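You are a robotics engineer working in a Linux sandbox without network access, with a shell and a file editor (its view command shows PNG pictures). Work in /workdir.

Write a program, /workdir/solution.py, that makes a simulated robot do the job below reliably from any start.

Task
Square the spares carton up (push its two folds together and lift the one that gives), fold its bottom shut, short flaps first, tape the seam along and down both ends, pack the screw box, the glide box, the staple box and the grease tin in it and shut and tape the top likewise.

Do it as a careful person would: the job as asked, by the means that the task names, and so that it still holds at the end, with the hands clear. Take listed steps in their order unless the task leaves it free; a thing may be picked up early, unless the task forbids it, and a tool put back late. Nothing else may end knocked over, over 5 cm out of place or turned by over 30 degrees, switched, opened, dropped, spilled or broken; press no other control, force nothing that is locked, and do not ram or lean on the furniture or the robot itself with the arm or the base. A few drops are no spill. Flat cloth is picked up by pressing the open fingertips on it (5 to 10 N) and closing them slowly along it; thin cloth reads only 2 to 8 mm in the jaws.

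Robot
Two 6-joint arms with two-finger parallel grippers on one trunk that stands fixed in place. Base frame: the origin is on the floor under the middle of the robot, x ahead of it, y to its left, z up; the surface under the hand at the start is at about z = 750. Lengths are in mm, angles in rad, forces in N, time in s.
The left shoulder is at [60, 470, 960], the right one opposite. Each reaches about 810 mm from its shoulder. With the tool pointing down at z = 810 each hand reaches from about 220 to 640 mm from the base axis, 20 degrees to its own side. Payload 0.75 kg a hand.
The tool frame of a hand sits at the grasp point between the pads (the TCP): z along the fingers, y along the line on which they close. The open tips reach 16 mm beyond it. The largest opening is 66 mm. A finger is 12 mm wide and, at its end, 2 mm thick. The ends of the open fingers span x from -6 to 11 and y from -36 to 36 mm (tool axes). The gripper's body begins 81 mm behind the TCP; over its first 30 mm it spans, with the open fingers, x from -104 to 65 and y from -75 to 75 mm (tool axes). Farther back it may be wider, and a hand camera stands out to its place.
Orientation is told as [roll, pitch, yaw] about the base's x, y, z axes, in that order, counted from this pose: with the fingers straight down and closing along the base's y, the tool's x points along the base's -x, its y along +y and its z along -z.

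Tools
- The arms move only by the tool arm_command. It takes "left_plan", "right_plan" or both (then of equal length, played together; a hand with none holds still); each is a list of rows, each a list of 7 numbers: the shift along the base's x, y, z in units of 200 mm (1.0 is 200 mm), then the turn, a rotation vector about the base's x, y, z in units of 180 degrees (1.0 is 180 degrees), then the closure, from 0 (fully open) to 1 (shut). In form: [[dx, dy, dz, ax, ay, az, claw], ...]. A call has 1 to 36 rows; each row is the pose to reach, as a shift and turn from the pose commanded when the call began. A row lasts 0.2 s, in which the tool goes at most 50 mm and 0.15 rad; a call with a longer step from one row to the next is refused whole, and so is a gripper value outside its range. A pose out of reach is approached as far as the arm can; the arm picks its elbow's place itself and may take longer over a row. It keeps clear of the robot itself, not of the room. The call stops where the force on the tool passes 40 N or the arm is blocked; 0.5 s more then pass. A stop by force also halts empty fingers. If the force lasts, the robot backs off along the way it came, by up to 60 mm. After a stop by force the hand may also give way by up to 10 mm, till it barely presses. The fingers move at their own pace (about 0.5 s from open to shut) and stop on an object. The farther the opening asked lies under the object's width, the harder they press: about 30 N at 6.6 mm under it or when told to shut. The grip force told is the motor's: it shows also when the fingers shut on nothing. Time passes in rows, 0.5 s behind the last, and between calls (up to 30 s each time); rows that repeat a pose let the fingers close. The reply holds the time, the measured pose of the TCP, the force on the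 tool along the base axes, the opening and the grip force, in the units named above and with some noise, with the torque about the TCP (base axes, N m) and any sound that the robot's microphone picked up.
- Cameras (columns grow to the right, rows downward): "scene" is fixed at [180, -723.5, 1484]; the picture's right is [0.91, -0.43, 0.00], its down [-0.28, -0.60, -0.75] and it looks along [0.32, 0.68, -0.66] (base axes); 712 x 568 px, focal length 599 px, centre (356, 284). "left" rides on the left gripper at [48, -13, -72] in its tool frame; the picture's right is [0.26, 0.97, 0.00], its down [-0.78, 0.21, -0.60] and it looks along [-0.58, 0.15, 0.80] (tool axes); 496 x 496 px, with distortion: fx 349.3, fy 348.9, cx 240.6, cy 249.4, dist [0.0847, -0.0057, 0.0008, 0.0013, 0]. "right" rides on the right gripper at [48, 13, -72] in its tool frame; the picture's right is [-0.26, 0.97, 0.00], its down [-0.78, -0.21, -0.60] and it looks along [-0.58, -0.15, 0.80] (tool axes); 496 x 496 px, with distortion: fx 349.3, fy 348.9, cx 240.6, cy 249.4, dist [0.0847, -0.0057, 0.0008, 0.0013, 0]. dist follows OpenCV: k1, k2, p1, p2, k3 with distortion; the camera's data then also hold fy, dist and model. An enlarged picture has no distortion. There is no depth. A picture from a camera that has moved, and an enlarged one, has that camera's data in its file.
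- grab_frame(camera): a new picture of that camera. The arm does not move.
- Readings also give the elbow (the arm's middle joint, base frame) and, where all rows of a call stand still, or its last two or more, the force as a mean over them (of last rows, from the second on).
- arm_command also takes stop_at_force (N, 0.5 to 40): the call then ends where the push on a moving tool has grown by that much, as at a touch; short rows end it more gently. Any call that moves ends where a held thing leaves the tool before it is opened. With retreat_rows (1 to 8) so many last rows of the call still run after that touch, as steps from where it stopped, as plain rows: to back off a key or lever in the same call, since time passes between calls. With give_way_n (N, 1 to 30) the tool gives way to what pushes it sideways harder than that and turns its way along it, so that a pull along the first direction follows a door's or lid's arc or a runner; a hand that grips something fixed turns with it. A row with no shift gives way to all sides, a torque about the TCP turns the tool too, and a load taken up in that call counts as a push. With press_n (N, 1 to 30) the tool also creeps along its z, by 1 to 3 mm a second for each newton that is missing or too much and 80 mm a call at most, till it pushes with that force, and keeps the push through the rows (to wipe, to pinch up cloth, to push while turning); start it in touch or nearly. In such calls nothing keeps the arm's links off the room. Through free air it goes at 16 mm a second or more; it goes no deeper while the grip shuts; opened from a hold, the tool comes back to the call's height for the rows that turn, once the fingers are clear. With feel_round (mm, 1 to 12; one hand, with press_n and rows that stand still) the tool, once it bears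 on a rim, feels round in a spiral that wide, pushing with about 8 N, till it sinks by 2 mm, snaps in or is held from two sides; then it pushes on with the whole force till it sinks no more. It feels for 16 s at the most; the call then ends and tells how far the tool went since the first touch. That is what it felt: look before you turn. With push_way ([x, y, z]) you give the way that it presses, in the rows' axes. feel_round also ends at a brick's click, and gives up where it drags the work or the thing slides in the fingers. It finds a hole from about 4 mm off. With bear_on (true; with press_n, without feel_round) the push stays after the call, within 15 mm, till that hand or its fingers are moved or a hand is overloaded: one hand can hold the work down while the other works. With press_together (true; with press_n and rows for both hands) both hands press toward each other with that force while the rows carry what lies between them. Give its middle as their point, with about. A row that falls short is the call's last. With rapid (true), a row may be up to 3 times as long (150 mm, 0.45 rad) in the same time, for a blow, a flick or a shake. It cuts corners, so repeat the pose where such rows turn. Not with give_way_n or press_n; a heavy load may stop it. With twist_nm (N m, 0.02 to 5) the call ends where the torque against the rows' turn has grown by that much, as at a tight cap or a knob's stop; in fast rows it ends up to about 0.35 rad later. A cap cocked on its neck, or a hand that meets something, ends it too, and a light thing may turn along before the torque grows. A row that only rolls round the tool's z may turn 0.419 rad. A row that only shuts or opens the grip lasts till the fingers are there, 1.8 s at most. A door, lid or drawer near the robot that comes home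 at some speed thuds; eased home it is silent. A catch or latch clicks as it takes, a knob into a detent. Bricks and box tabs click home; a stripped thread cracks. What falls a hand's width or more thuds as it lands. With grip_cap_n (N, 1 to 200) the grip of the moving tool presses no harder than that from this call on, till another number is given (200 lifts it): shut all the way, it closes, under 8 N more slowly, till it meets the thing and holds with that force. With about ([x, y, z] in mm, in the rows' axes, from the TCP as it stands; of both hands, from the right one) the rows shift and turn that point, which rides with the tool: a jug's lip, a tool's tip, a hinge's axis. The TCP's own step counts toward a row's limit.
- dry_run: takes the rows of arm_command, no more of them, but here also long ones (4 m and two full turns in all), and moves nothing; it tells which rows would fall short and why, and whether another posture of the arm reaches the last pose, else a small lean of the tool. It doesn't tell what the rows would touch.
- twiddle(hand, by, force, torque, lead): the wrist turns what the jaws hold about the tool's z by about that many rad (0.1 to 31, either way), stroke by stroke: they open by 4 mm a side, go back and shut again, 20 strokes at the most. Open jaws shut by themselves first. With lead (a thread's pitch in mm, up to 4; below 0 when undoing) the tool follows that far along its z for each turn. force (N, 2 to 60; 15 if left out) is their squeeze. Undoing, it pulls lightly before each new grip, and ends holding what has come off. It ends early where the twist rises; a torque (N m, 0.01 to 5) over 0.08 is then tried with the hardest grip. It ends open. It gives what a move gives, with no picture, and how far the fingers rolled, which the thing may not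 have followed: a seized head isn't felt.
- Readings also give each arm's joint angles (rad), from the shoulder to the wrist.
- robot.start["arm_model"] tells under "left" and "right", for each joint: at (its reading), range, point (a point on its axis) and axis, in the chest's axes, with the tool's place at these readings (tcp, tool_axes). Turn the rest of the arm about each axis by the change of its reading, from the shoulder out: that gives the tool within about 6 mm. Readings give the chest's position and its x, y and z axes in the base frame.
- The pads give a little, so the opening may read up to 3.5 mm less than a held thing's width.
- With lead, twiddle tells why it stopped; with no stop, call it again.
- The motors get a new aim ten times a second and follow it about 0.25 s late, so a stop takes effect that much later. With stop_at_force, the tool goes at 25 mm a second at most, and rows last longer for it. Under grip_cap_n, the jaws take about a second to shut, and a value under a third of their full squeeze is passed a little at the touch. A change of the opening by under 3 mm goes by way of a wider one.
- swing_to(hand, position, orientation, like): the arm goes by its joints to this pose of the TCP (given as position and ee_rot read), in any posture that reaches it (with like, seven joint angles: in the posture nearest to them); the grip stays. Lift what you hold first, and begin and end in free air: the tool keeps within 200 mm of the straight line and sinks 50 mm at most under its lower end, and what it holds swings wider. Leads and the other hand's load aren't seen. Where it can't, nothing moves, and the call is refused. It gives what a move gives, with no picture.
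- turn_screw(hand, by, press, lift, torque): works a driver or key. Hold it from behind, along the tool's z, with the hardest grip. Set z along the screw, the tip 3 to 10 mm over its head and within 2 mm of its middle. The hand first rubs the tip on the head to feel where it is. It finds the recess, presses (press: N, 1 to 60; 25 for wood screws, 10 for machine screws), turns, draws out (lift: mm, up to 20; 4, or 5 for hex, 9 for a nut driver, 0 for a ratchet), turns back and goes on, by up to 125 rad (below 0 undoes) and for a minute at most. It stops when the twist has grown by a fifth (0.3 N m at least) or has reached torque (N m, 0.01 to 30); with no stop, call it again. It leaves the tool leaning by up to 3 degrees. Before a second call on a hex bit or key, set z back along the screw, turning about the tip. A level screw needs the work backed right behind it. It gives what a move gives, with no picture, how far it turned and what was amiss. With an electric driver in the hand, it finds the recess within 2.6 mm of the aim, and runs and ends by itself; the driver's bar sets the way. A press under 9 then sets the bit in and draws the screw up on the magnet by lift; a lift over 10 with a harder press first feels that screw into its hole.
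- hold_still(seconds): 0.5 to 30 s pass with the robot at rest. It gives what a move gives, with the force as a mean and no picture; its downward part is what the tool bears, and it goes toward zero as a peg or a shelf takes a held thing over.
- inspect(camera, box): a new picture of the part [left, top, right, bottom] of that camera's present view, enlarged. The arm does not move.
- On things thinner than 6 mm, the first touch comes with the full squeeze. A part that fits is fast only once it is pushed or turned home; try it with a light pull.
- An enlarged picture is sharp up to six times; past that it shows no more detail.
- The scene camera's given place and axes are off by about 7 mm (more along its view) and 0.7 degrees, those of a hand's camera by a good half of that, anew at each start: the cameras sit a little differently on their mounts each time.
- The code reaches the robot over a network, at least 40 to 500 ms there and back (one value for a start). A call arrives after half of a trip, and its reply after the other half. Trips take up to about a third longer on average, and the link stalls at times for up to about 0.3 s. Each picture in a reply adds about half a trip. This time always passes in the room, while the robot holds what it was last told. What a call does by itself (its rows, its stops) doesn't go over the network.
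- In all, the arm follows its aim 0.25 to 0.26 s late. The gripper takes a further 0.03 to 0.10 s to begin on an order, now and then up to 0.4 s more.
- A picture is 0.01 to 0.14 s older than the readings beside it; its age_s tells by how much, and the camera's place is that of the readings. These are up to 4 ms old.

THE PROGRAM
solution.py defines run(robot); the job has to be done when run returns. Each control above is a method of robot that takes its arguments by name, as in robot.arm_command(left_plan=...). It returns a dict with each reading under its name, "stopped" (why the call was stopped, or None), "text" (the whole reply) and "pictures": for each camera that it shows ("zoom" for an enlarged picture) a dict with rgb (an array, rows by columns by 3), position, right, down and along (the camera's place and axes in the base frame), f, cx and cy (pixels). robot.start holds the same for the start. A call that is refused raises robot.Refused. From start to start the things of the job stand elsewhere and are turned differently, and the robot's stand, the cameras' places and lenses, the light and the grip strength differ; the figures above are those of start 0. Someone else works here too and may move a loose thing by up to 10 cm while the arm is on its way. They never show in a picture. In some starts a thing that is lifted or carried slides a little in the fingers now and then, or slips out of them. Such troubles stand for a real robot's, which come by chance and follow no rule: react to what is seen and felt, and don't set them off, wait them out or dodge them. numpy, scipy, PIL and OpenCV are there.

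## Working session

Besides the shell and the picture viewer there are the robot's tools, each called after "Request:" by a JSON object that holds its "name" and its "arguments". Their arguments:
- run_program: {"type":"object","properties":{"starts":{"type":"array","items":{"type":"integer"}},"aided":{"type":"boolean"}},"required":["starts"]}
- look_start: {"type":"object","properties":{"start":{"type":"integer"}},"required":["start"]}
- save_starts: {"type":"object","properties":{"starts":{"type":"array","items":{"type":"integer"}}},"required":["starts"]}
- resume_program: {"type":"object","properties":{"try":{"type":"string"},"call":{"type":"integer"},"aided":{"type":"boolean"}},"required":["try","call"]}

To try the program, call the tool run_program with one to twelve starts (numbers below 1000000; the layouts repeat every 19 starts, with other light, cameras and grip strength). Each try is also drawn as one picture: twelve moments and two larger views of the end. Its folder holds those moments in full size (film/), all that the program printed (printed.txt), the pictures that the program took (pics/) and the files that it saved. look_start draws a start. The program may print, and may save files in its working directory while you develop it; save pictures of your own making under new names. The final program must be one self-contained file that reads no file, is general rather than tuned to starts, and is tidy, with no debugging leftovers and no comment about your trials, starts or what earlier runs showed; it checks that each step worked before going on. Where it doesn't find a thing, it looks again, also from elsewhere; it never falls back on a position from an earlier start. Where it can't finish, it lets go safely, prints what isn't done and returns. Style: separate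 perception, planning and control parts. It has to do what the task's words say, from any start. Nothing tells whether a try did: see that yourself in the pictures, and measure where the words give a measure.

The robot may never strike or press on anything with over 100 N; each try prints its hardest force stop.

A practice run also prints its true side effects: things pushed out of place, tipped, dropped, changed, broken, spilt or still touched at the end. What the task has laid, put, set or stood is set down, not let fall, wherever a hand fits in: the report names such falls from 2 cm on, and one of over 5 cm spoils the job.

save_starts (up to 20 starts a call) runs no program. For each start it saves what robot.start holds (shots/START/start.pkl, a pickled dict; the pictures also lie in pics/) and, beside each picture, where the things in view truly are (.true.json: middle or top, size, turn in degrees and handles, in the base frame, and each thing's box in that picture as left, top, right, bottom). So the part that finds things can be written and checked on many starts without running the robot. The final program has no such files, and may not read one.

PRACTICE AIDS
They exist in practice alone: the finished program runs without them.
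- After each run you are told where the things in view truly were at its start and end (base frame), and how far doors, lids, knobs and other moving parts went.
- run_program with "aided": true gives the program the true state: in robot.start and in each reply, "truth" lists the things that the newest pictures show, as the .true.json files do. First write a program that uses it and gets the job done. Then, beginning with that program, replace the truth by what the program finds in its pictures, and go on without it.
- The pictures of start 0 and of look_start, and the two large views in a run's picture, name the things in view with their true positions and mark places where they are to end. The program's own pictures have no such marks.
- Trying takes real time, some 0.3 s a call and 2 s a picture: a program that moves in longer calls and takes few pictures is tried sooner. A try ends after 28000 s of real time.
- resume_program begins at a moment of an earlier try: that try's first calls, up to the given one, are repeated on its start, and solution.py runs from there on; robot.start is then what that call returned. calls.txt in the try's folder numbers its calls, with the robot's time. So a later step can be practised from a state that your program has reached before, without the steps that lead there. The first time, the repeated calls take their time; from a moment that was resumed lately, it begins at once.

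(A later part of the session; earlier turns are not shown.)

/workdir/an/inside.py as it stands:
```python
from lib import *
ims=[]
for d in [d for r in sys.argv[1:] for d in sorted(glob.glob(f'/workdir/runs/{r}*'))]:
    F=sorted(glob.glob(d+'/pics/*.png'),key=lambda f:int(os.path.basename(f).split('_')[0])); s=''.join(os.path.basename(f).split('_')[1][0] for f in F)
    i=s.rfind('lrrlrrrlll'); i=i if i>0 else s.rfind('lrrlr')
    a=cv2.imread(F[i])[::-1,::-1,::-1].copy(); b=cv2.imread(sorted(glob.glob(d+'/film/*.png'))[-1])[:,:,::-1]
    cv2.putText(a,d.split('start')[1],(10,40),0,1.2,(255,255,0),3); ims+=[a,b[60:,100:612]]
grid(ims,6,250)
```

Request:
{"name": "run_program", "arguments": {"starts": [159,160,161,162,163,164,165,166,167,168,169,170]}}

```text
start 159: the program ran to its end; ended at 1297 s after 571 calls; force stops 0; side effects: none; picture: runs/111_start159/film.png
truly, at the start (base frame, mm): spares carton middle [389.0, -217.0, 752.0], turned -97.0 degrees; screw box middle [350.0, 132.0, 771.0], turned 9.0 degrees; spares carton inside top [348.0, -211.0, 828.0], turned -97.0 degrees; glide box middle [426.0, 248.0, 781.0], turned 9.0 degrees; staple box middle [441.0, 147.0, 768.0], turned 9.0 degrees; grease tin middle [335.0, 234.0, 774.0], turned 9.0 degrees; spares carton left bottom flap middle [312.0, -171.0, 758.0], turned to 0.0 degrees (shut 90.0, open 0.0); picking tray middle [388.0, 190.0, 757.0], turned 9.0 degrees; spares carton left wall middle [394.0, -182.0, 758.0], turned to 2.0 degrees (shut 90.0, open 0.0); spares carton front bottom flap middle [304.0, -206.0, 752.0], turned to 0.0 degrees (shut 90.0, open 0.0); spares carton left top flap middle [476.0, -193.0, 758.0], turned to 0.0 degrees (shut 90.0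, open 0.0); spares carton front top flap middle [475.0, -228.0, 752.0], turned to 0.0 degrees (shut 90.0, open 0.0); screw middle [586.0, -76.0, 821.0], turned -90.0 degrees; spares carton back bottom flap middle [284.0, -354.0, 761.0], turned to 0.0 degrees (shut 90.0, open 0.0); spares carton back wall middle [370.0, -366.0, 761.0], turned to 178.0 degrees (shut 90.0, open 0.0); spares carton right bottom flap middle [284.0, -390.0, 754.0], turned to -0.0 degrees (shut 90.0, open 0.0)
truly, at the end (base frame, mm): spares carton middle [405.0, -101.0, 800.0], turned -54.0 degrees; spares carton right top flap middle [387.0, -209.0, 844.0], turned to 90.1 degrees (shut 90.0, open 0.0); spares carton front top flap middle [374.0, -123.0, 848.0], turned to 90.3 degrees (shut 90.0, open 0.0); spares carton back top flap middle [316.0, -174.0, 848.0], turned to 90.0 degrees (shut 90.0, open 0.0)
truly, parts that move: spares carton left bottom flap turns from 90 (shut) to 0 (open) degrees: 0 at the start, 0 to 157.8 on the way, 89.7 at the end; spares carton left wall turns from 90 (shut) to 0 (open) degrees: 2 at the start, 2 to 135 on the way, 87.5 at the end; spares carton front bottom flap turns from 90 (shut) to 0 (open) degrees: 0 at the start, 0 to 90.3 on the way, 90 at the end; spares carton left top flap turns from 90 (shut) to 0 (open) degrees: 0 at the start, 0 to 92 on the way, 90 at the end; spares carton front top flap turns from 90 (shut) to 0 (open) degrees: 0 at the start, -39.8 to 90.3 on the way, 90.3 at the end; spares carton back bottom flap turns from 90 (shut) to 0 (open) degrees: 0 at the start, 0 to 90.3 on the way, 90 at the end; spares carton back wall turns from 90 (shut) to 0 (open) degrees: 178 at the start, 45 to 178 on the way, 92.5 at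 the end; spares carton right bottom flap turns from 90 (shut) to 0 (open) degrees: -0 at the start, -0 to 159.6 on the way, 89.7 at the end
The carton is packed, shut and taped.

start 160: the program ran to its end; ended at 1172 s after 572 calls; force stops 1, the hardest at 40 N; side effects: none; picture: runs/111_start160/film.png
truly, at the start (base frame, mm): spares carton middle [393.0, -140.0, 752.0], turned -91.0 degrees; screw box middle [427.0, 107.0, 771.0], turned 98.0 degrees; spares carton inside top [351.0, -140.0, 828.0], turned -91.0 degrees; glide box middle [311.0, 182.0, 781.0], turned 98.0 degrees; staple box middle [412.0, 197.0, 768.0], turned 98.0 degrees; grease tin middle [325.0, 91.0, 774.0], turned 98.0 degrees; picking tray middle [369.0, 145.0, 757.0], turned 98.0 degrees; screw middle [586.0, 24.0, 821.0], turned -90.0 degrees; spares carton left bottom flap middle [311.0, -104.0, 758.0], turned to 0.0 degrees (shut 90.0, open 0.0); spares carton left wall middle [393.0, -105.0, 758.0], turned to 2.0 degrees (shut 90.0, open 0.0); spares carton front bottom flap middle [306.0, -139.0, 752.0], turned to 0.0 degrees (shut 90.0, open 0.0); spares carton left top flap middle [476.0, -107.0, 758.0], turned to 0.0 degrees (shut 90.0, open 0.0); spares carton back bottom flap middle [304.0, -289.0, 761.0], turned to 0.0 degrees (shut 90.0, open 0.0); spares carton back wall middle [390.0, -290.0, 761.0], turned to 178.0 degrees (shut 90.0, open 0.0); spares carton right bottom flap middle [307.0, -324.0, 754.0], turned to -0.0 degrees (shut 90.0, open 0.0); spares carton front top flap middle [479.0, -142.0, 752.0], turned to 0.0 degrees (shut 90.0, open 0.0)
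truly, at the end (base frame, mm): spares carton middle [426.0, -99.0, 800.0], turned -53.0 degrees; spares carton right top flap middle [411.0, -208.0, 844.0], turned to 90.1 degrees (shut 90.0, open 0.0); spares carton back top flap middle [338.0, -174.0, 848.0], turned to 90.1 degrees (shut 90.0, open 0.0); spares carton front top flap middle [396.0, -122.0, 848.0], turned to 90.3 degrees (shut 90.0, open 0.0)
truly, parts that move: spares carton left bottom flap turns from 90 (shut) to 0 (open) degrees: 0 at the start, 0 to 160.1 on the way, 89.7 at the end; spares carton left wall turns from 90 (shut) to 0 (open) degrees: 2 at the start, 2 to 135 on the way, 87.5 at the end; spares carton front bottom flap turns from 90 (shut) to 0 (open) degrees: 0 at the start, 0 to 90.3 on the way, 90 at the end; spares carton left top flap turns from 90 (shut) to 0 (open) degrees: 0 at the start, 0 to 92.1 on the way, 90 at the end; spares carton back bottom flap turns from 90 (shut) to 0 (open) degrees: 0 at the start, 0 to 90.3 on the way, 90 at the end; spares carton back wall turns from 90 (shut) to 0 (open) degrees: 178 at the start, 45 to 178 on the way, 92.5 at the end; spares carton right bottom flap turns from 90 (shut) to 0 (open) degrees: -0 at the start, -0 to 158.9 on the way, 89.7 at the end; spares carton front top flap turns from 90 (shut) to 0 (open) degrees: 0 at the start, -40.9 to 90.3 on the way, 90.3 at the end
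Trouble on try 1 to fold the top shut: stopped in row 1 (right hand): the force on the tool passed its limit at 40 N (the readings are from after the stop); the commanded pose is now the measured one
The carton is packed, shut and taped.

start 161: the program ran to its end; ended at 1118 s after 568 calls; force stops 0; side effects: none; picture: runs/111_start161/film.png
truly, at the start (base frame, mm): screw box middle [355.0, 338.0, 771.0], turned 88.0 degrees; spares carton inside top [287.0, 0.0, 828.0], turned -90.0 degrees; glide box middle [254.0, 434.0, 781.0], turned 88.0 degrees; staple box middle [356.0, 430.0, 768.0], turned 88.0 degrees; grease tin middle [251.0, 342.0, 774.0], turned 88.0 degrees; spares carton left wall middle [330.0, 35.0, 758.0], turned to 2.0 degrees (shut 90.0, open 0.0); spares carton left top flap middle [412.0, 35.0, 758.0], turned to 0.0 degrees (shut 90.0, open 0.0); spares carton front top flap middle [416.0, 0.0, 752.0], turned to 0.0 degrees (shut 90.0, open 0.0); spares carton left bottom flap middle [247.0, 35.0, 758.0], turned to 0.0 degrees (shut 90.0, open 0.0); spares carton front bottom flap middle [243.0, 0.0, 752.0], turned to 0.0 degrees (shut 90.0, open 0.0); spares carton back wall middle [329.0, -150.0, 761.0], turned to 178.0 degrees (shut 90.0, open 0.0); spares carton back top flap middle [416.0, -150.0, 761.0], turned to 0.0 degrees (shut 90.0, open 0.0); spares carton back bottom flap middle [243.0, -150.0, 761.0], turned to 0.0 degrees (shut 90.0, open 0.0); picking tray middle [304.0, 386.0, 757.0], turned 88.0 degrees; carton leaflet middle [670.0, -110.0, 963.0], turned -90.0 degrees; cross-head screwdriver middle [566.0, 300.0, 764.0], turned -95.0 degrees
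truly, at the end (base frame, mm): spares carton middle [382.0, -98.0, 800.0], turned -54.0 degrees; spares carton right top flap middle [365.0, -207.0, 844.0], turned to 90.1 degrees (shut 90.0, open 0.0); spares carton front top flap middle [352.0, -121.0, 848.0], turned to 90.3 degrees (shut 90.0, open 0.0); carton leaflet middle [670.0, -110.0, 963.0], turned -90.0 degrees
truly, parts that move: spares carton left wall turns from 90 (shut) to 0 (open) degrees: 2 at the start, 2 to 135 on the way, 87.5 at the end; spares carton left top flap turns from 90 (shut) to 0 (open) degrees: 0 at the start, 0 to 92.1 on the way, 90 at the end; spares carton front top flap turns from 90 (shut) to 0 (open) degrees: 0 at the start, -38.9 to 90.3 on the way, 90.3 at the end; spares carton left bottom flap turns from 90 (shut) to 0 (open) degrees: 0 at the start, 0 to 158.1 on the way, 89.7 at the end; spares carton front bottom flap turns from 90 (shut) to 0 (open) degrees: 0 at the start, 0 to 90.3 on the way, 90 at the end; spares carton back wall turns from 90 (shut) to 0 (open) degrees: 178 at the start, 45 to 178 on the way, 92.5 at the end; spares carton back top flap turns from 90 (shut) to 0 (open) degrees: 0 at the start, -41.5 to 90.3 on the way, 90.1 at the end; spares carton back bottom flap turns from 90 (shut) to 0 (open) degrees: 0 at the start, 0 to 90.3 on the way, 90 at the end
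The carton is packed, shut and taped.

start 162: the program ran to its end; ended at 1100 s after 570 calls; force stops 0; side effects: none; picture: runs/111_start162/film.png
truly, at the start (base frame, mm): spares carton middle [336.0, -64.0, 752.0], turned -93.0 degrees; screw box middle [300.0, 219.0, 771.0], turned 19.0 degrees; spares carton inside top [294.0, -62.0, 828.0], turned -93.0 degrees; glide box middle [353.0, 348.0, 781.0], turned 19.0 degrees; staple box middle [386.0, 251.0, 768.0], turned 19.0 degrees; grease tin middle [266.0, 318.0, 774.0], turned 19.0 degrees; cross-head screwdriver middle [566.0, 250.0, 764.0], turned -95.0 degrees; spares carton left wall middle [338.0, -29.0, 758.0], turned to 2.0 degrees (shut 90.0, open 0.0); spares carton left top flap middle [420.0, -33.0, 758.0], turned to 0.0 degrees (shut 90.0, open 0.0); picking tray middle [326.0, 284.0, 757.0], turned 19.0 degrees; screw middle [626.0, 270.0, 770.0], turned 172.0 degrees; spares carton front top flap middle [422.0, -69.0, 752.0], turned to 0.0 degrees (shut 90.0, open 0.0); spares carton left bottom flap middle [255.0, -24.0, 758.0], turned to 0.0 degrees (shut 90.0, open 0.0); spares carton front bottom flap middle [250.0, -59.0, 752.0], turned to 0.0 degrees (shut 90.0, open 0.0); spares carton back wall middle [328.0, -214.0, 761.0], turned to 178.0 degrees (shut 90.0, open 0.0); screw middle [641.0, 264.0, 766.0], turned 93.0 degrees
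truly, at the end (base frame, mm): spares carton middle [387.0, -101.0, 800.0], turned -54.0 degrees; carton leaflet middle [670.0, -160.0, 963.0], turned -90.0 degrees; spares carton front top flap middle [356.0, -124.0, 848.0], turned to 90.3 degrees (shut 90.0, open 0.0)
truly, parts that move: spares carton left wall turns from 90 (shut) to 0 (open) degrees: 2 at the start, 2 to 135 on the way, 87.5 at the end; spares carton left top flap turns from 90 (shut) to 0 (open) degrees: 0 at the start, 0 to 92.1 on the way, 90 at the end; spares carton front top flap turns from 90 (shut) to 0 (open) degrees: 0 at the start, -40.4 to 90.3 on the way, 90.3 at the end; spares carton left bottom flap turns from 90 (shut) to 0 (open) degrees: 0 at the start, 0 to 158.5 on the way, 89.7 at the end; spares carton front bottom flap turns from 90 (shut) to 0 (open) degrees: 0 at the start, 0 to 90.3 on the way, 90 at the end; spares carton back wall turns from 90 (shut) to 0 (open) degrees: 178 at the start, 45 to 178 on the way, 92.5 at the end; spares carton back top flap turns from 90 (shut) to 0 (open) degrees: 0 at the start, -40.5 to 90.3 on the way, 90.2 at the end; spares carton back bottom flap turns from 90 (shut) to 0 (open) degrees: 0 at the start, 0 to 90.3 on the way, 90 at the end
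The carton is packed, shut and taped.

start 163: the program ran to its end; ended at 1213 s after 612 calls; force stops 0; side effects: none; picture: runs/111_start163/film.png
truly, at the start (base frame, mm): spares carton middle [370.0, -106.0, 752.0], turned -92.0 degrees; screw box middle [384.0, 136.0, 771.0], turned 96.0 degrees; spares carton inside top [328.0, -105.0, 828.0], turned -92.0 degrees; glide box middle [270.0, 216.0, 781.0], turned 96.0 degrees; staple box middle [372.0, 227.0, 768.0], turned 96.0 degrees; grease tin middle [280.0, 125.0, 774.0], turned 96.0 degrees; spares carton back wall middle [366.0, -256.0, 761.0], turned to 178.0 degrees (shut 90.0, open 0.0); spares carton back top flap middle [452.0, -258.0, 761.0], turned to 0.0 degrees (shut 90.0, open 0.0); spares carton back bottom flap middle [280.0, -253.0, 761.0], turned to 0.0 degrees (shut 90.0, open 0.0); picking tray middle [327.0, 176.0, 757.0], turned 96.0 degrees; spares carton left wall middle [371.0, -71.0, 758.0], turned to 2.0 degrees (shut 90.0, open 0.0); spares carton front top flap middle [457.0, -109.0, 752.0], turned to 0.0 degrees (shut 90.0, open 0.0); spares carton front bottom flap middle [284.0, -104.0, 752.0], turned to 0.0 degrees (shut 90.0, open 0.0); spares carton right bottom flap middle [282.0, -289.0, 754.0], turned to -0.0 degrees (shut 90.0, open 0.0); spares carton left top flap middle [454.0, -73.0, 758.0], turned to 0.0 degrees (shut 90.0, open 0.0); spares carton left bottom flap middle [289.0, -69.0, 758.0], turned to 0.0 degrees (shut 90.0, open 0.0)
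truly, at the end (base frame, mm): spares carton middle [391.0, -103.0, 800.0], turned -54.0 degrees; carton leaflet middle [670.0, -260.0, 963.0], turned -90.0 degrees; spares carton front top flap middle [360.0, -125.0, 848.0], turned to 90.3 degrees (shut 90.0, open 0.0)
truly, parts that move: spares carton back wall turns from 90 (shut) to 0 (open) degrees: 178 at the start, 45 to 178 on the way, 92 at the end; spares carton back top flap turns from 90 (shut) to 0 (open) degrees: 0 at the start, -43 to 90.3 on the way, 90.1 at the end; spares carton back bottom flap turns from 90 (shut) to 0 (open) degrees: 0 at the start, 0 to 90.3 on the way, 90 at the end; spares carton left wall turns from 90 (shut) to 0 (open) degrees: 2 at the start, 2 to 135 on the way, 88 at the end; spares carton front top flap turns from 90 (shut) to 0 (open) degrees: 0 at the start, -38.7 to 90.3 on the way, 90.3 at the end; spares carton front bottom flap turns from 90 (shut) to 0 (open) degrees: 0 at the start, 0 to 90.3 on the way, 90 at the end; spares carton right bottom flap turns from 90 (shut) to 0 (open) degrees: -0 at the start, -0 to 159.5 on the way, 89.7 at the end; spares carton left top flap turns from 90 (shut) to 0 (open) degrees: 0 at the start, 0 to 92.1 on the way, 90 at the end
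Trouble on try 1 to tape the bottom: stopped in row 13 (right hand): the held thing left the tool; the commanded pose is now the measured one
Trouble on try 1 to pack the grease tin: stopped in row 4 (left hand): the held thing left the tool; the commanded pose is now the measured one
The carton is packed, shut and taped.

start 164: the program ran to its end; ended at 1156 s after 569 calls; force stops 0; side effects: none; picture: runs/111_start164/film.png
truly, at the start (base frame, mm): spares carton middle [385.0, -47.0, 752.0], turned -100.0 degrees; screw box middle [371.0, 320.0, 772.0], turned 0.0 degrees; spares carton inside top [344.0, -39.0, 828.0], turned -100.0 degrees; glide box middle [463.0, 423.0, 783.0], turned 0.0 degrees; staple box middle [463.0, 322.0, 769.0], turned 0.0 degrees; grease tin middle [371.0, 424.0, 776.0], turned 0.0 degrees; spares carton left wall middle [391.0, -12.0, 758.0], turned to 2.0 degrees (shut 90.0, open 0.0); spares carton left bottom flap middle [310.0, 2.0, 758.0], turned to 0.0 degrees (shut 90.0, open 0.0); spares carton front bottom flap middle [300.0, -31.0, 752.0], turned to 0.0 degrees (shut 90.0, open 0.0); spares carton back wall middle [358.0, -194.0, 761.0], turned to 178.0 degrees (shut 90.0, open 0.0); spares carton back bottom flap middle [274.0, -179.0, 761.0], turned to 0.0 degrees (shut 90.0, open 0.0); spares carton left top flap middle [472.0, -27.0, 758.0], turned to 0.0 degrees (shut 90.0, open 0.0); spares carton front top flap middle [470.0, -62.0, 752.0], turned to 0.0 degrees (shut 90.0, open 0.0); spares carton back top flap middle [443.0, -210.0, 761.0], turned to 0.0 degrees (shut 90.0, open 0.0); picking tray middle [416.0, 371.0, 758.0], turned 0.0 degrees; carton leaflet middle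 [720.0, -110.0, 963.0], turned -90.0 degrees
truly, at the end (base frame, mm): spares carton middle [403.0, -103.0, 800.0], turned -54.0 degrees; spares carton front top flap middle [372.0, -125.0, 848.0], turned to 90.3 degrees (shut 90.0, open 0.0)
truly, parts that move: spares carton left wall turns from 90 (shut) to 0 (open) degrees: 2 at the start, 2 to 135 on the way, 88.2 at the end; spares carton left bottom flap turns from 90 (shut) to 0 (open) degrees: 0 at the start, 0 to 156.8 on the way, 89.7 at the end; spares carton front bottom flap turns from 90 (shut) to 0 (open) degrees: 0 at the start, 0 to 90.3 on the way, 90 at the end; spares carton back wall turns from 90 (shut) to 0 (open) degrees: 178 at the start, 45 to 178 on the way, 91.8 at the end; spares carton back bottom flap turns from 90 (shut) to 0 (open) degrees: 0 at the start, 0 to 90.3 on the way, 90 at the end; spares carton left top flap turns from 90 (shut) to 0 (open) degrees: 0 at the start, 0 to 92 on the way, 90 at the end; spares carton front top flap turns from 90 (shut) to 0 (open) degrees: 0 at the start, -39 to 90.3 on the way, 90.3 at the end; spares carton back top flap turns from 90 (shut) to 0 (open) degrees: 0 at the start, -39.6 to 90.3 on the way, 90.1 at the end
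The carton is packed, shut and taped.

start 165: the program ran to its end; ended at 1436 s after 603 calls; force stops 1, the hardest at 40 N; side effects: none; picture: runs/111_start165/film.png
truly, at the start (base frame, mm): spares carton middle [434.0, -67.0, 752.0], turned -83.0 degrees; screw box middle [504.0, 346.0, 771.0], turned 114.0 degrees; spares carton inside top [392.0, -72.0, 828.0], turned -83.0 degrees; glide box middle [372.0, 388.0, 781.0], turned 114.0 degrees; staple box middle [465.0, 429.0, 768.0], turned 114.0 degrees; grease tin middle [409.0, 304.0, 774.0], turned 114.0 degrees; spares carton left bottom flap middle [348.0, -43.0, 758.0], turned to 0.0 degrees (shut 90.0, open 0.0); spares carton front bottom flap middle [348.0, -78.0, 752.0], turned to 0.0 degrees (shut 90.0, open 0.0); spares carton left wall middle [429.0, -32.0, 758.0], turned to 2.0 degrees (shut 90.0, open 0.0); spares carton back bottom flap middle [367.0, -227.0, 761.0], turned to 0.0 degrees (shut 90.0, open 0.0); spares carton back wall middle [453.0, -216.0, 761.0], turned to 178.0 degrees (shut 90.0, open 0.0); spares carton left top flap middle [511.0, -22.0, 758.0], turned to 0.0 degrees (shut 90.0, open 0.0); spares carton front top flap middle [520.0, -56.0, 752.0], turned to 0.0 degrees (shut 90.0, open 0.0); picking tray middle [438.0, 367.0, 757.0], turned 114.0 degrees; spares carton back top flap middle [538.0, -205.0, 761.0], turned to 0.0 degrees (shut 90.0, open 0.0); cross-head screwdriver middle [666.0, 250.0, 764.0], turned -95.0 degrees
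truly, at the end (base frame, mm): spares carton middle [451.0, -102.0, 800.0], turned -55.0 degrees; spares carton back top flap middle [361.0, -174.0, 848.0], turned to 90.0 degrees (shut 90.0, open 0.0); spares carton front top flap middle [420.0, -124.0, 848.0], turned to 90.3 degrees (shut 90.0, open 0.0)
truly, parts that move: spares carton left bottom flap turns from 90 (shut) to 0 (open) degrees: 0 at the start, 0 to 156.8 on the way, 89.7 at the end; spares carton front bottom flap turns from 90 (shut) to 0 (open) degrees: 0 at the start, 0 to 90.3 on the way, 90 at the end; spares carton left wall turns from 90 (shut) to 0 (open) degrees: 2 at the start, 2 to 135 on the way, 87.5 at the end; spares carton back bottom flap turns from 90 (shut) to 0 (open) degrees: 0 at the start, 0 to 90.3 on the way, 90 at the end; spares carton back wall turns from 90 (shut) to 0 (open) degrees: 178 at the start, 45 to 178 on the way, 92.5 at the end; spares carton left top flap turns from 90 (shut) to 0 (open) degrees: 0 at the start, 0 to 92.1 on the way, 90 at the end; spares carton front top flap turns from 90 (shut) to 0 (open) degrees: 0 at the start, -36.2 to 90.3 on the way, 90.3 at the end; spares carton back top flap turns from 90 (shut) to 0 (open) degrees: 0 at the start, -40.8 to 90.3 on the way, 90 at the end
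Trouble on try 1 to tape the bottom: stopped in row 12 (right hand): the force on the tool passed its limit at 40 N (the readings are from after the stop); the commanded pose is now the measured one
The carton is packed, shut and taped.

start 166: the program ran to its end; ended at 1123 s after 561 calls; force stops 0; side effects: none; picture: runs/111_start166/film.png
truly, at the start (base frame, mm): spares carton middle [329.0, 0.0, 752.0], turned -90.0 degrees; screw box middle [259.0, 306.0, 771.0], turned 5.0 degrees; spares carton inside top [287.0, 0.0, 828.0], turned -90.0 degrees; glide box middle [341.0, 418.0, 781.0], turned 5.0 degrees; staple box middle [350.0, 316.0, 768.0], turned 5.0 degrees; grease tin middle [250.0, 410.0, 774.0], turned 5.0 degrees; spares carton left wall middle [329.0, 35.0, 758.0], turned to 2.0 degrees (shut 90.0, open 0.0); spares carton left bottom flap middle [247.0, 35.0, 758.0], turned to 0.0 degrees (shut 90.0, open 0.0); spares carton front bottom flap middle [243.0, 0.0, 752.0], turned to 0.0 degrees (shut 90.0, open 0.0); spares carton left top flap middle [412.0, 35.0, 758.0], turned to 0.0 degrees (shut 90.0, open 0.0); spares carton front top flap middle [416.0, 0.0, 752.0], turned to 0.0 degrees (shut 90.0, open 0.0); spares carton back wall middle [330.0, -150.0, 761.0], turned to 178.0 degrees (shut 90.0, open 0.0); spares carton back bottom flap middle [243.0, -150.0, 761.0], turned to 0.0 degrees (shut 90.0, open 0.0); spares carton back top flap middle [416.0, -150.0, 761.0], turned to 0.0 degrees (shut 90.0, open 0.0); screw middle [536.0, 124.0, 821.0], turned -90.0 degrees; picking tray middle [300.0, 362.0, 757.0], turned 5.0 degrees
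truly, at the end (base frame, mm): spares carton middle [391.0, -97.0, 800.0], turned -54.0 degrees; carton leaflet middle [670.0, -110.0, 963.0], turned -90.0 degrees; spares carton front top flap middle [360.0, -119.0, 848.0], turned to 90.3 degrees (shut 90.0, open 0.0)
truly, parts that move: spares carton left wall turns from 90 (shut) to 0 (open) degrees: 2 at the start, 2 to 135 on the way, 87.5 at the end; spares carton left bottom flap turns from 90 (shut) to 0 (open) degrees: 0 at the start, 0 to 157.7 on the way, 89.7 at the end; spares carton front bottom flap turns from 90 (shut) to 0 (open) degrees: 0 at the start, 0 to 90.3 on the way, 90 at the end; spares carton left top flap turns from 90 (shut) to 0 (open) degrees: 0 at the start, 0 to 92.1 on the way, 90 at the end; spares carton front top flap turns from 90 (shut) to 0 (open) degrees: 0 at the start, -38.4 to 90.3 on the way, 90.3 at the end; spares carton back wall turns from 90 (shut) to 0 (open) degrees: 178 at the start, 45 to 178 on the way, 92.5 at the end; spares carton back bottom flap turns from 90 (shut) to 0 (open) degrees: 0 at the start, 0 to 90.3 on the way, 90 at the end; spares carton back top flap turns from 90 (shut) to 0 (open) degrees: 0 at the start, -42.4 to 90.3 on the way, 90.1 at the end
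The carton is packed, shut and taped.

start 167: the program ran to its end; ended at 1387 s after 633 calls; force stops 0; side effects: none; picture: runs/111_start167/film.png
truly, at the start (base frame, mm): screw box middle [354.0, 271.0, 771.0], turned -167.0 degrees; spares carton inside top [320.0, -163.0, 828.0], turned -88.0 degrees; glide box middle [288.0, 149.0, 781.0], turned -167.0 degrees; staple box middle [265.0, 248.0, 768.0], turned -167.0 degrees; grease tin middle [378.0, 170.0, 774.0], turned -167.0 degrees; spares carton left wall middle [361.0, -127.0, 758.0], turned to 2.0 degrees (shut 90.0, open 0.0); picking tray middle [321.0, 210.0, 757.0], turned -167.0 degrees; spares carton back wall middle [366.0, -312.0, 761.0], turned to 178.0 degrees (shut 90.0, open 0.0); spares carton front top flap middle [448.0, -160.0, 752.0], turned to 0.0 degrees (shut 90.0, open 0.0); spares carton left top flap middle [443.0, -125.0, 758.0], turned to 0.0 degrees (shut 90.0, open 0.0); spares carton front bottom flap middle [276.0, -165.0, 752.0], turned to 0.0 degrees (shut 90.0, open 0.0); spares carton left bottom flap middle [279.0, -129.0, 758.0], turned to 0.0 degrees (shut 90.0, open 0.0); spares carton back top flap middle [452.0, -310.0, 761.0], turned to 0.0 degrees (shut 90.0, open 0.0); spares carton back bottom flap middle [279.0, -314.0, 761.0], turned to 0.0 degrees (shut 90.0, open 0.0); spares carton right wall middle [367.0, -348.0, 754.0], turned to 2.0 degrees (shut 90.0, open 0.0); spares carton right top flap middle [449.0, -345.0, 754.0], turned to -0.0 degrees (shut 90.0, open 0.0)
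truly, at the end (base frame, mm): spares carton middle [386.0, -101.0, 800.0], turned -55.0 degrees; carton leaflet middle [670.0, -260.0, 963.0], turned -90.0 degrees; spares carton right top flap middle [367.0, -209.0, 844.0], turned to 90.1 degrees (shut 90.0, open 0.0)
truly, parts that move: spares carton left wall turns from 90 (shut) to 0 (open) degrees: 2 at the start, 2 to 135 on the way, 87.5 at the end; spares carton back wall turns from 90 (shut) to 0 (open) degrees: 178 at the start, 45 to 178 on the way, 92.5 at the end; spares carton front top flap turns from 90 (shut) to 0 (open) degrees: 0 at the start, -41.3 to 90.3 on the way, 90.3 at the end; spares carton left top flap turns from 90 (shut) to 0 (open) degrees: 0 at the start, 0 to 92.1 on the way, 90 at the end; spares carton front bottom flap turns from 90 (shut) to 0 (open) degrees: 0 at the start, 0 to 90.3 on the way, 90 at the end; spares carton left bottom flap turns from 90 (shut) to 0 (open) degrees: 0 at the start, 0 to 154.9 on the way, 89.7 at the end; spares carton back top flap turns from 90 (shut) to 0 (open) degrees: 0 at the start, -41.7 to 90.3 on the way, 90.1 at the end; spares carton back bottom flap turns from 90 (shut) to 0 (open) degrees: 0 at the start, 0 to 90.3 on the way, 90 at the end
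The carton is packed, shut and taped.

start 168: the program ran to its end; ended at 1204 s after 580 calls; force stops 1, the hardest at 40 N; side effects: none; picture: runs/111_start168/film.png
truly, at the start (base frame, mm): spares carton middle [421.0, -57.0, 752.0], turned -90.0 degrees; screw box middle [372.0, 225.0, 771.0], turned 2.0 degrees; spares carton inside top [379.0, -57.0, 828.0], turned -90.0 degrees; glide box middle [460.0, 333.0, 781.0], turned 2.0 degrees; staple box middle [464.0, 231.0, 768.0], turned 2.0 degrees; grease tin middle [368.0, 329.0, 774.0], turned 2.0 degrees; spares carton left bottom flap middle [338.0, -22.0, 758.0], turned to 0.0 degrees (shut 90.0, open 0.0); spares carton front bottom flap middle [335.0, -57.0, 752.0], turned to 0.0 degrees (shut 90.0, open 0.0); spares carton left wall middle [421.0, -22.0, 758.0], turned to 2.0 degrees (shut 90.0, open 0.0); picking tray middle [416.0, 279.0, 757.0], turned 2.0 degrees; spares carton back bottom flap middle [335.0, -207.0, 761.0], turned to 0.0 degrees (shut 90.0, open 0.0); spares carton back wall middle [421.0, -207.0, 761.0], turned to 178.0 degrees (shut 90.0, open 0.0); spares carton left top flap middle [503.0, -22.0, 758.0], turned to 0.0 degrees (shut 90.0, open 0.0); spares carton front top flap middle [507.0, -57.0, 752.0], turned to 0.0 degrees (shut 90.0, open 0.0); spares carton back top flap middle [508.0, -207.0, 761.0], turned to 0.0 degrees (shut 90.0, open 0.0); screw middle [636.0, 24.0, 821.0], turned -90.0 degrees
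truly, at the end (base frame, mm): spares carton middle [440.0, -101.0, 800.0], turned -53.0 degrees; spares carton back top flap middle [350.0, -174.0, 848.0], turned to 90.1 degrees (shut 90.0, open 0.0); spares carton front top flap middle [410.0, -125.0, 848.0], turned to 90.3 degrees (shut 90.0, open 0.0)
truly, parts that move: spares carton left bottom flap turns from 90 (shut) to 0 (open) degrees: 0 at the start, 0 to 154.8 on the way, 89.7 at the end; spares carton front bottom flap turns from 90 (shut) to 0 (open) degrees: 0 at the start, 0 to 90.3 on the way, 90 at the end; spares carton left wall turns from 90 (shut) to 0 (open) degrees: 2 at the start, 2 to 135 on the way, 88.7 at the end; spares carton back bottom flap turns from 90 (shut) to 0 (open) degrees: 0 at the start, 0 to 90.3 on the way, 90 at the end; spares carton back wall turns from 90 (shut) to 0 (open) degrees: 178 at the start, 45 to 178 on the way, 91.3 at the end; spares carton left top flap turns from 90 (shut) to 0 (open) degrees: 0 at the start, 0 to 92.1 on the way, 90 at the end; spares carton front top flap turns from 90 (shut) to 0 (open) degrees: 0 at the start, -41.9 to 90.4 on the way, 90.3 at the end; spares carton back top flap turns from 90 (shut) to 0 (open) degrees: 0 at the start, -41.9 to 90.3 on the way, 90.1 at the end
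Trouble on try 1 to fold the top shut: stopped in row 1 (right hand): the force on the tool passed its limit at 40 N (the readings are from after the stop); the commanded pose is now the measured one
The carton is packed, shut and taped.

start 169: the program ran to its end; ended at 1317 s after 596 calls; force stops 0; side effects: none; picture: runs/111_start169/film.png
truly, at the start (base frame, mm): spares carton middle [379.0, -100.0, 752.0], turned -90.0 degrees; screw box middle [328.0, 226.0, 771.0], turned -90.0 degrees; spares carton inside top [337.0, -100.0, 828.0], turned -90.0 degrees; glide box middle [432.0, 134.0, 781.0], turned -90.0 degrees; staple box middle [330.0, 134.0, 768.0], turned -90.0 degrees; grease tin middle [432.0, 226.0, 774.0], turned -90.0 degrees; picking tray middle [380.0, 180.0, 757.0], turned -90.0 degrees; spares carton left bottom flap middle [297.0, -65.0, 758.0], turned to 0.0 degrees (shut 90.0, open 0.0); spares carton left wall middle [379.0, -65.0, 758.0], turned to 2.0 degrees (shut 90.0, open 0.0); spares carton front bottom flap middle [293.0, -100.0, 752.0], turned to 0.0 degrees (shut 90.0, open 0.0); spares carton left top flap middle [462.0, -65.0, 758.0], turned to 0.0 degrees (shut 90.0, open 0.0); screw middle [586.0, 24.0, 821.0], turned -90.0 degrees; spares carton front top flap middle [466.0, -100.0, 752.0], turned to 0.0 degrees (shut 90.0, open 0.0); spares carton back bottom flap middle [293.0, -250.0, 761.0], turned to 0.0 degrees (shut 90.0, open 0.0); spares carton back wall middle [379.0, -250.0, 761.0], turned to 178.0 degrees (shut 90.0, open 0.0); spares carton right bottom flap middle [297.0, -285.0, 754.0], turned to -0.0 degrees (shut 90.0, open 0.0)
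truly, at the end (base frame, mm): spares carton middle [397.0, -101.0, 800.0], turned -54.0 degrees; spares carton right top flap middle [379.0, -209.0, 844.0], turned to 90.8 degrees (shut 90.0, open 0.0)
truly, parts that move: spares carton left bottom flap turns from 90 (shut) to 0 (open) degrees: 0 at the start, 0 to 156.7 on the way, 89.7 at the end; spares carton left wall turns from 90 (shut) to 0 (open) degrees: 2 at the start, 2 to 135 on the way, 87.5 at the end; spares carton front bottom flap turns from 90 (shut) to 0 (open) degrees: 0 at the start, 0 to 90.3 on the way, 90 at the end; spares carton left top flap turns from 90 (shut) to 0 (open) degrees: 0 at the start, 0 to 92 on the way, 90 at the end; spares carton front top flap turns from 90 (shut) to 0 (open) degrees: 0 at the start, -42.7 to 90.4 on the way, 90.3 at the end; spares carton back bottom flap turns from 90 (shut) to 0 (open) degrees: 0 at the start, 0 to 90.3 on the way, 90 at the end; spares carton back wall turns from 90 (shut) to 0 (open) degrees: 178 at the start, 45 to 178 on the way, 92.5 at the end; spares carton right bottom flap turns from 90 (shut) to 0 (open) degrees: -0 at the start, -0 to 157.7 on the way, 89.7 at the end
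Trouble on try 1 to pack the grease tin: stopped in row 4 (left hand): the held thing left the tool; the commanded pose is now the measured one
The carton is packed, shut and taped.

start 170: the program ran to its end; ended at 1281 s after 576 calls; force stops 0; side effects: none; picture: runs/111_start170/film.png
truly, at the start (base frame, mm): spares carton middle [404.0, -136.0, 752.0], turned -107.0 degrees; screw box middle [449.0, 282.0, 771.0], turned 109.0 degrees; spares carton inside top [363.0, -124.0, 828.0], turned -107.0 degrees; glide box middle [321.0, 334.0, 781.0], turned 109.0 degrees; staple box middle [417.0, 368.0, 768.0], turned 109.0 degrees; grease tin middle [351.0, 247.0, 774.0], turned 109.0 degrees; spares carton left bottom flap middle [336.0, -78.0, 758.0], turned to 0.0 degrees (shut 90.0, open 0.0); spares carton front bottom flap middle [321.0, -110.0, 752.0], turned to 0.0 degrees (shut 90.0, open 0.0); spares carton left wall middle [414.0, -103.0, 758.0], turned to 2.0 degrees (shut 90.0, open 0.0); spares carton left top flap middle [493.0, -128.0, 758.0], turned to 0.0 degrees (shut 90.0, open 0.0); spares carton back bottom flap middle [276.0, -253.0, 761.0], turned to 0.0 degrees (shut 90.0, open 0.0); spares carton front top flap middle [486.0, -162.0, 752.0], turned to 0.0 degrees (shut 90.0, open 0.0); picking tray middle [385.0, 308.0, 757.0], turned 109.0 degrees; spares carton back wall middle [359.0, -279.0, 761.0], turned to 178.0 degrees (shut 90.0, open 0.0); screw middle [586.0, 24.0, 821.0], turned -90.0 degrees; spares carton right bottom flap middle [269.0, -288.0, 754.0], turned to -0.0 degrees (shut 90.0, open 0.0)
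truly, at the end (base frame, mm): spares carton middle [419.0, -97.0, 800.0], turned -52.0 degrees; spares carton right top flap middle [404.0, -206.0, 844.0], turned to 90.3 degrees (shut 90.0, open 0.0); spares carton back top flap middle [332.0, -173.0, 848.0], turned to 90.0 degrees (shut 90.0, open 0.0); spares carton front top flap middle [389.0, -121.0, 848.0], turned to 90.3 degrees (shut 90.0, open 0.0)
truly, parts that move: spares carton left bottom flap turns from 90 (shut) to 0 (open) degrees: 0 at the start, 0 to 157.2 on the way, 89.7 at the end; spares carton front bottom flap turns from 90 (shut) to 0 (open) degrees: 0 at the start, 0 to 90.3 on the way, 90 at the end; spares carton left wall turns from 90 (shut) to 0 (open) degrees: 2 at the start, 2 to 135 on the way, 87.4 at the end; spares carton left top flap turns from 90 (shut) to 0 (open) degrees: 0 at the start, 0 to 92.1 on the way, 90 at the end; spares carton back bottom flap turns from 90 (shut) to 0 (open) degrees: 0 at the start, 0 to 90.3 on the way, 90 at the end; spares carton front top flap turns from 90 (shut) to 0 (open) degrees: 0 at the start, -43.3 to 90.3 on the way, 90.3 at the end; spares carton back wall turns from 90 (shut) to 0 (open) degrees: 178 at the start, 45 to 178 on the way, 92.6 at the end; spares carton right bottom flap turns from 90 (shut) to 0 (open) degrees: -0 at the start, -0 to 161.1 on the way, 89.7 at the end
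The carton is packed, shut and taped.
```

```bash
cd /workdir; ./py an/final.py 111 && cp view/a.png view/final111.png && ./py an/inside.py 111 && cp view/a.png view/inside111.png; grep -n -i "stop" runs/111_start16[058]/calls.txt | cut -c1-140 | head
```

```text
111_start159 ['[1. 1. 1.]', '[1. 1. 1.]']
111_start160 ['[1. 1. 1.]', '[1. 1. 1.]']
111_start161 ['[1. 1. 1.]', '[1. 1. 1.]']
111_start162 ['[1. 1. 1.]', '[1. 1. 1.]']
111_start163 ['[1. 1. 1.]']
111_start164 ['[1. 1. 1.]', '[1. 1. 1.]']
111_start165 ['[1. 1. 1.]', '[1. 1. 1.]']
111_start166 ['[1. 1. 1.]', '[1. 1. 1.]']
111_start167 ['[0.98 1.   0.  ]', '[1. 1. 1.]', '[1. 1. 1.]']
111_start168 ['[1. 1. 1.]', '[1. 1. 1.]']
111_start169 ['[1. 1. 1.]', '[1. 1. 1.]']
111_start170 ['[1. 1. 1.]', '[1. 1. 1.]']
```

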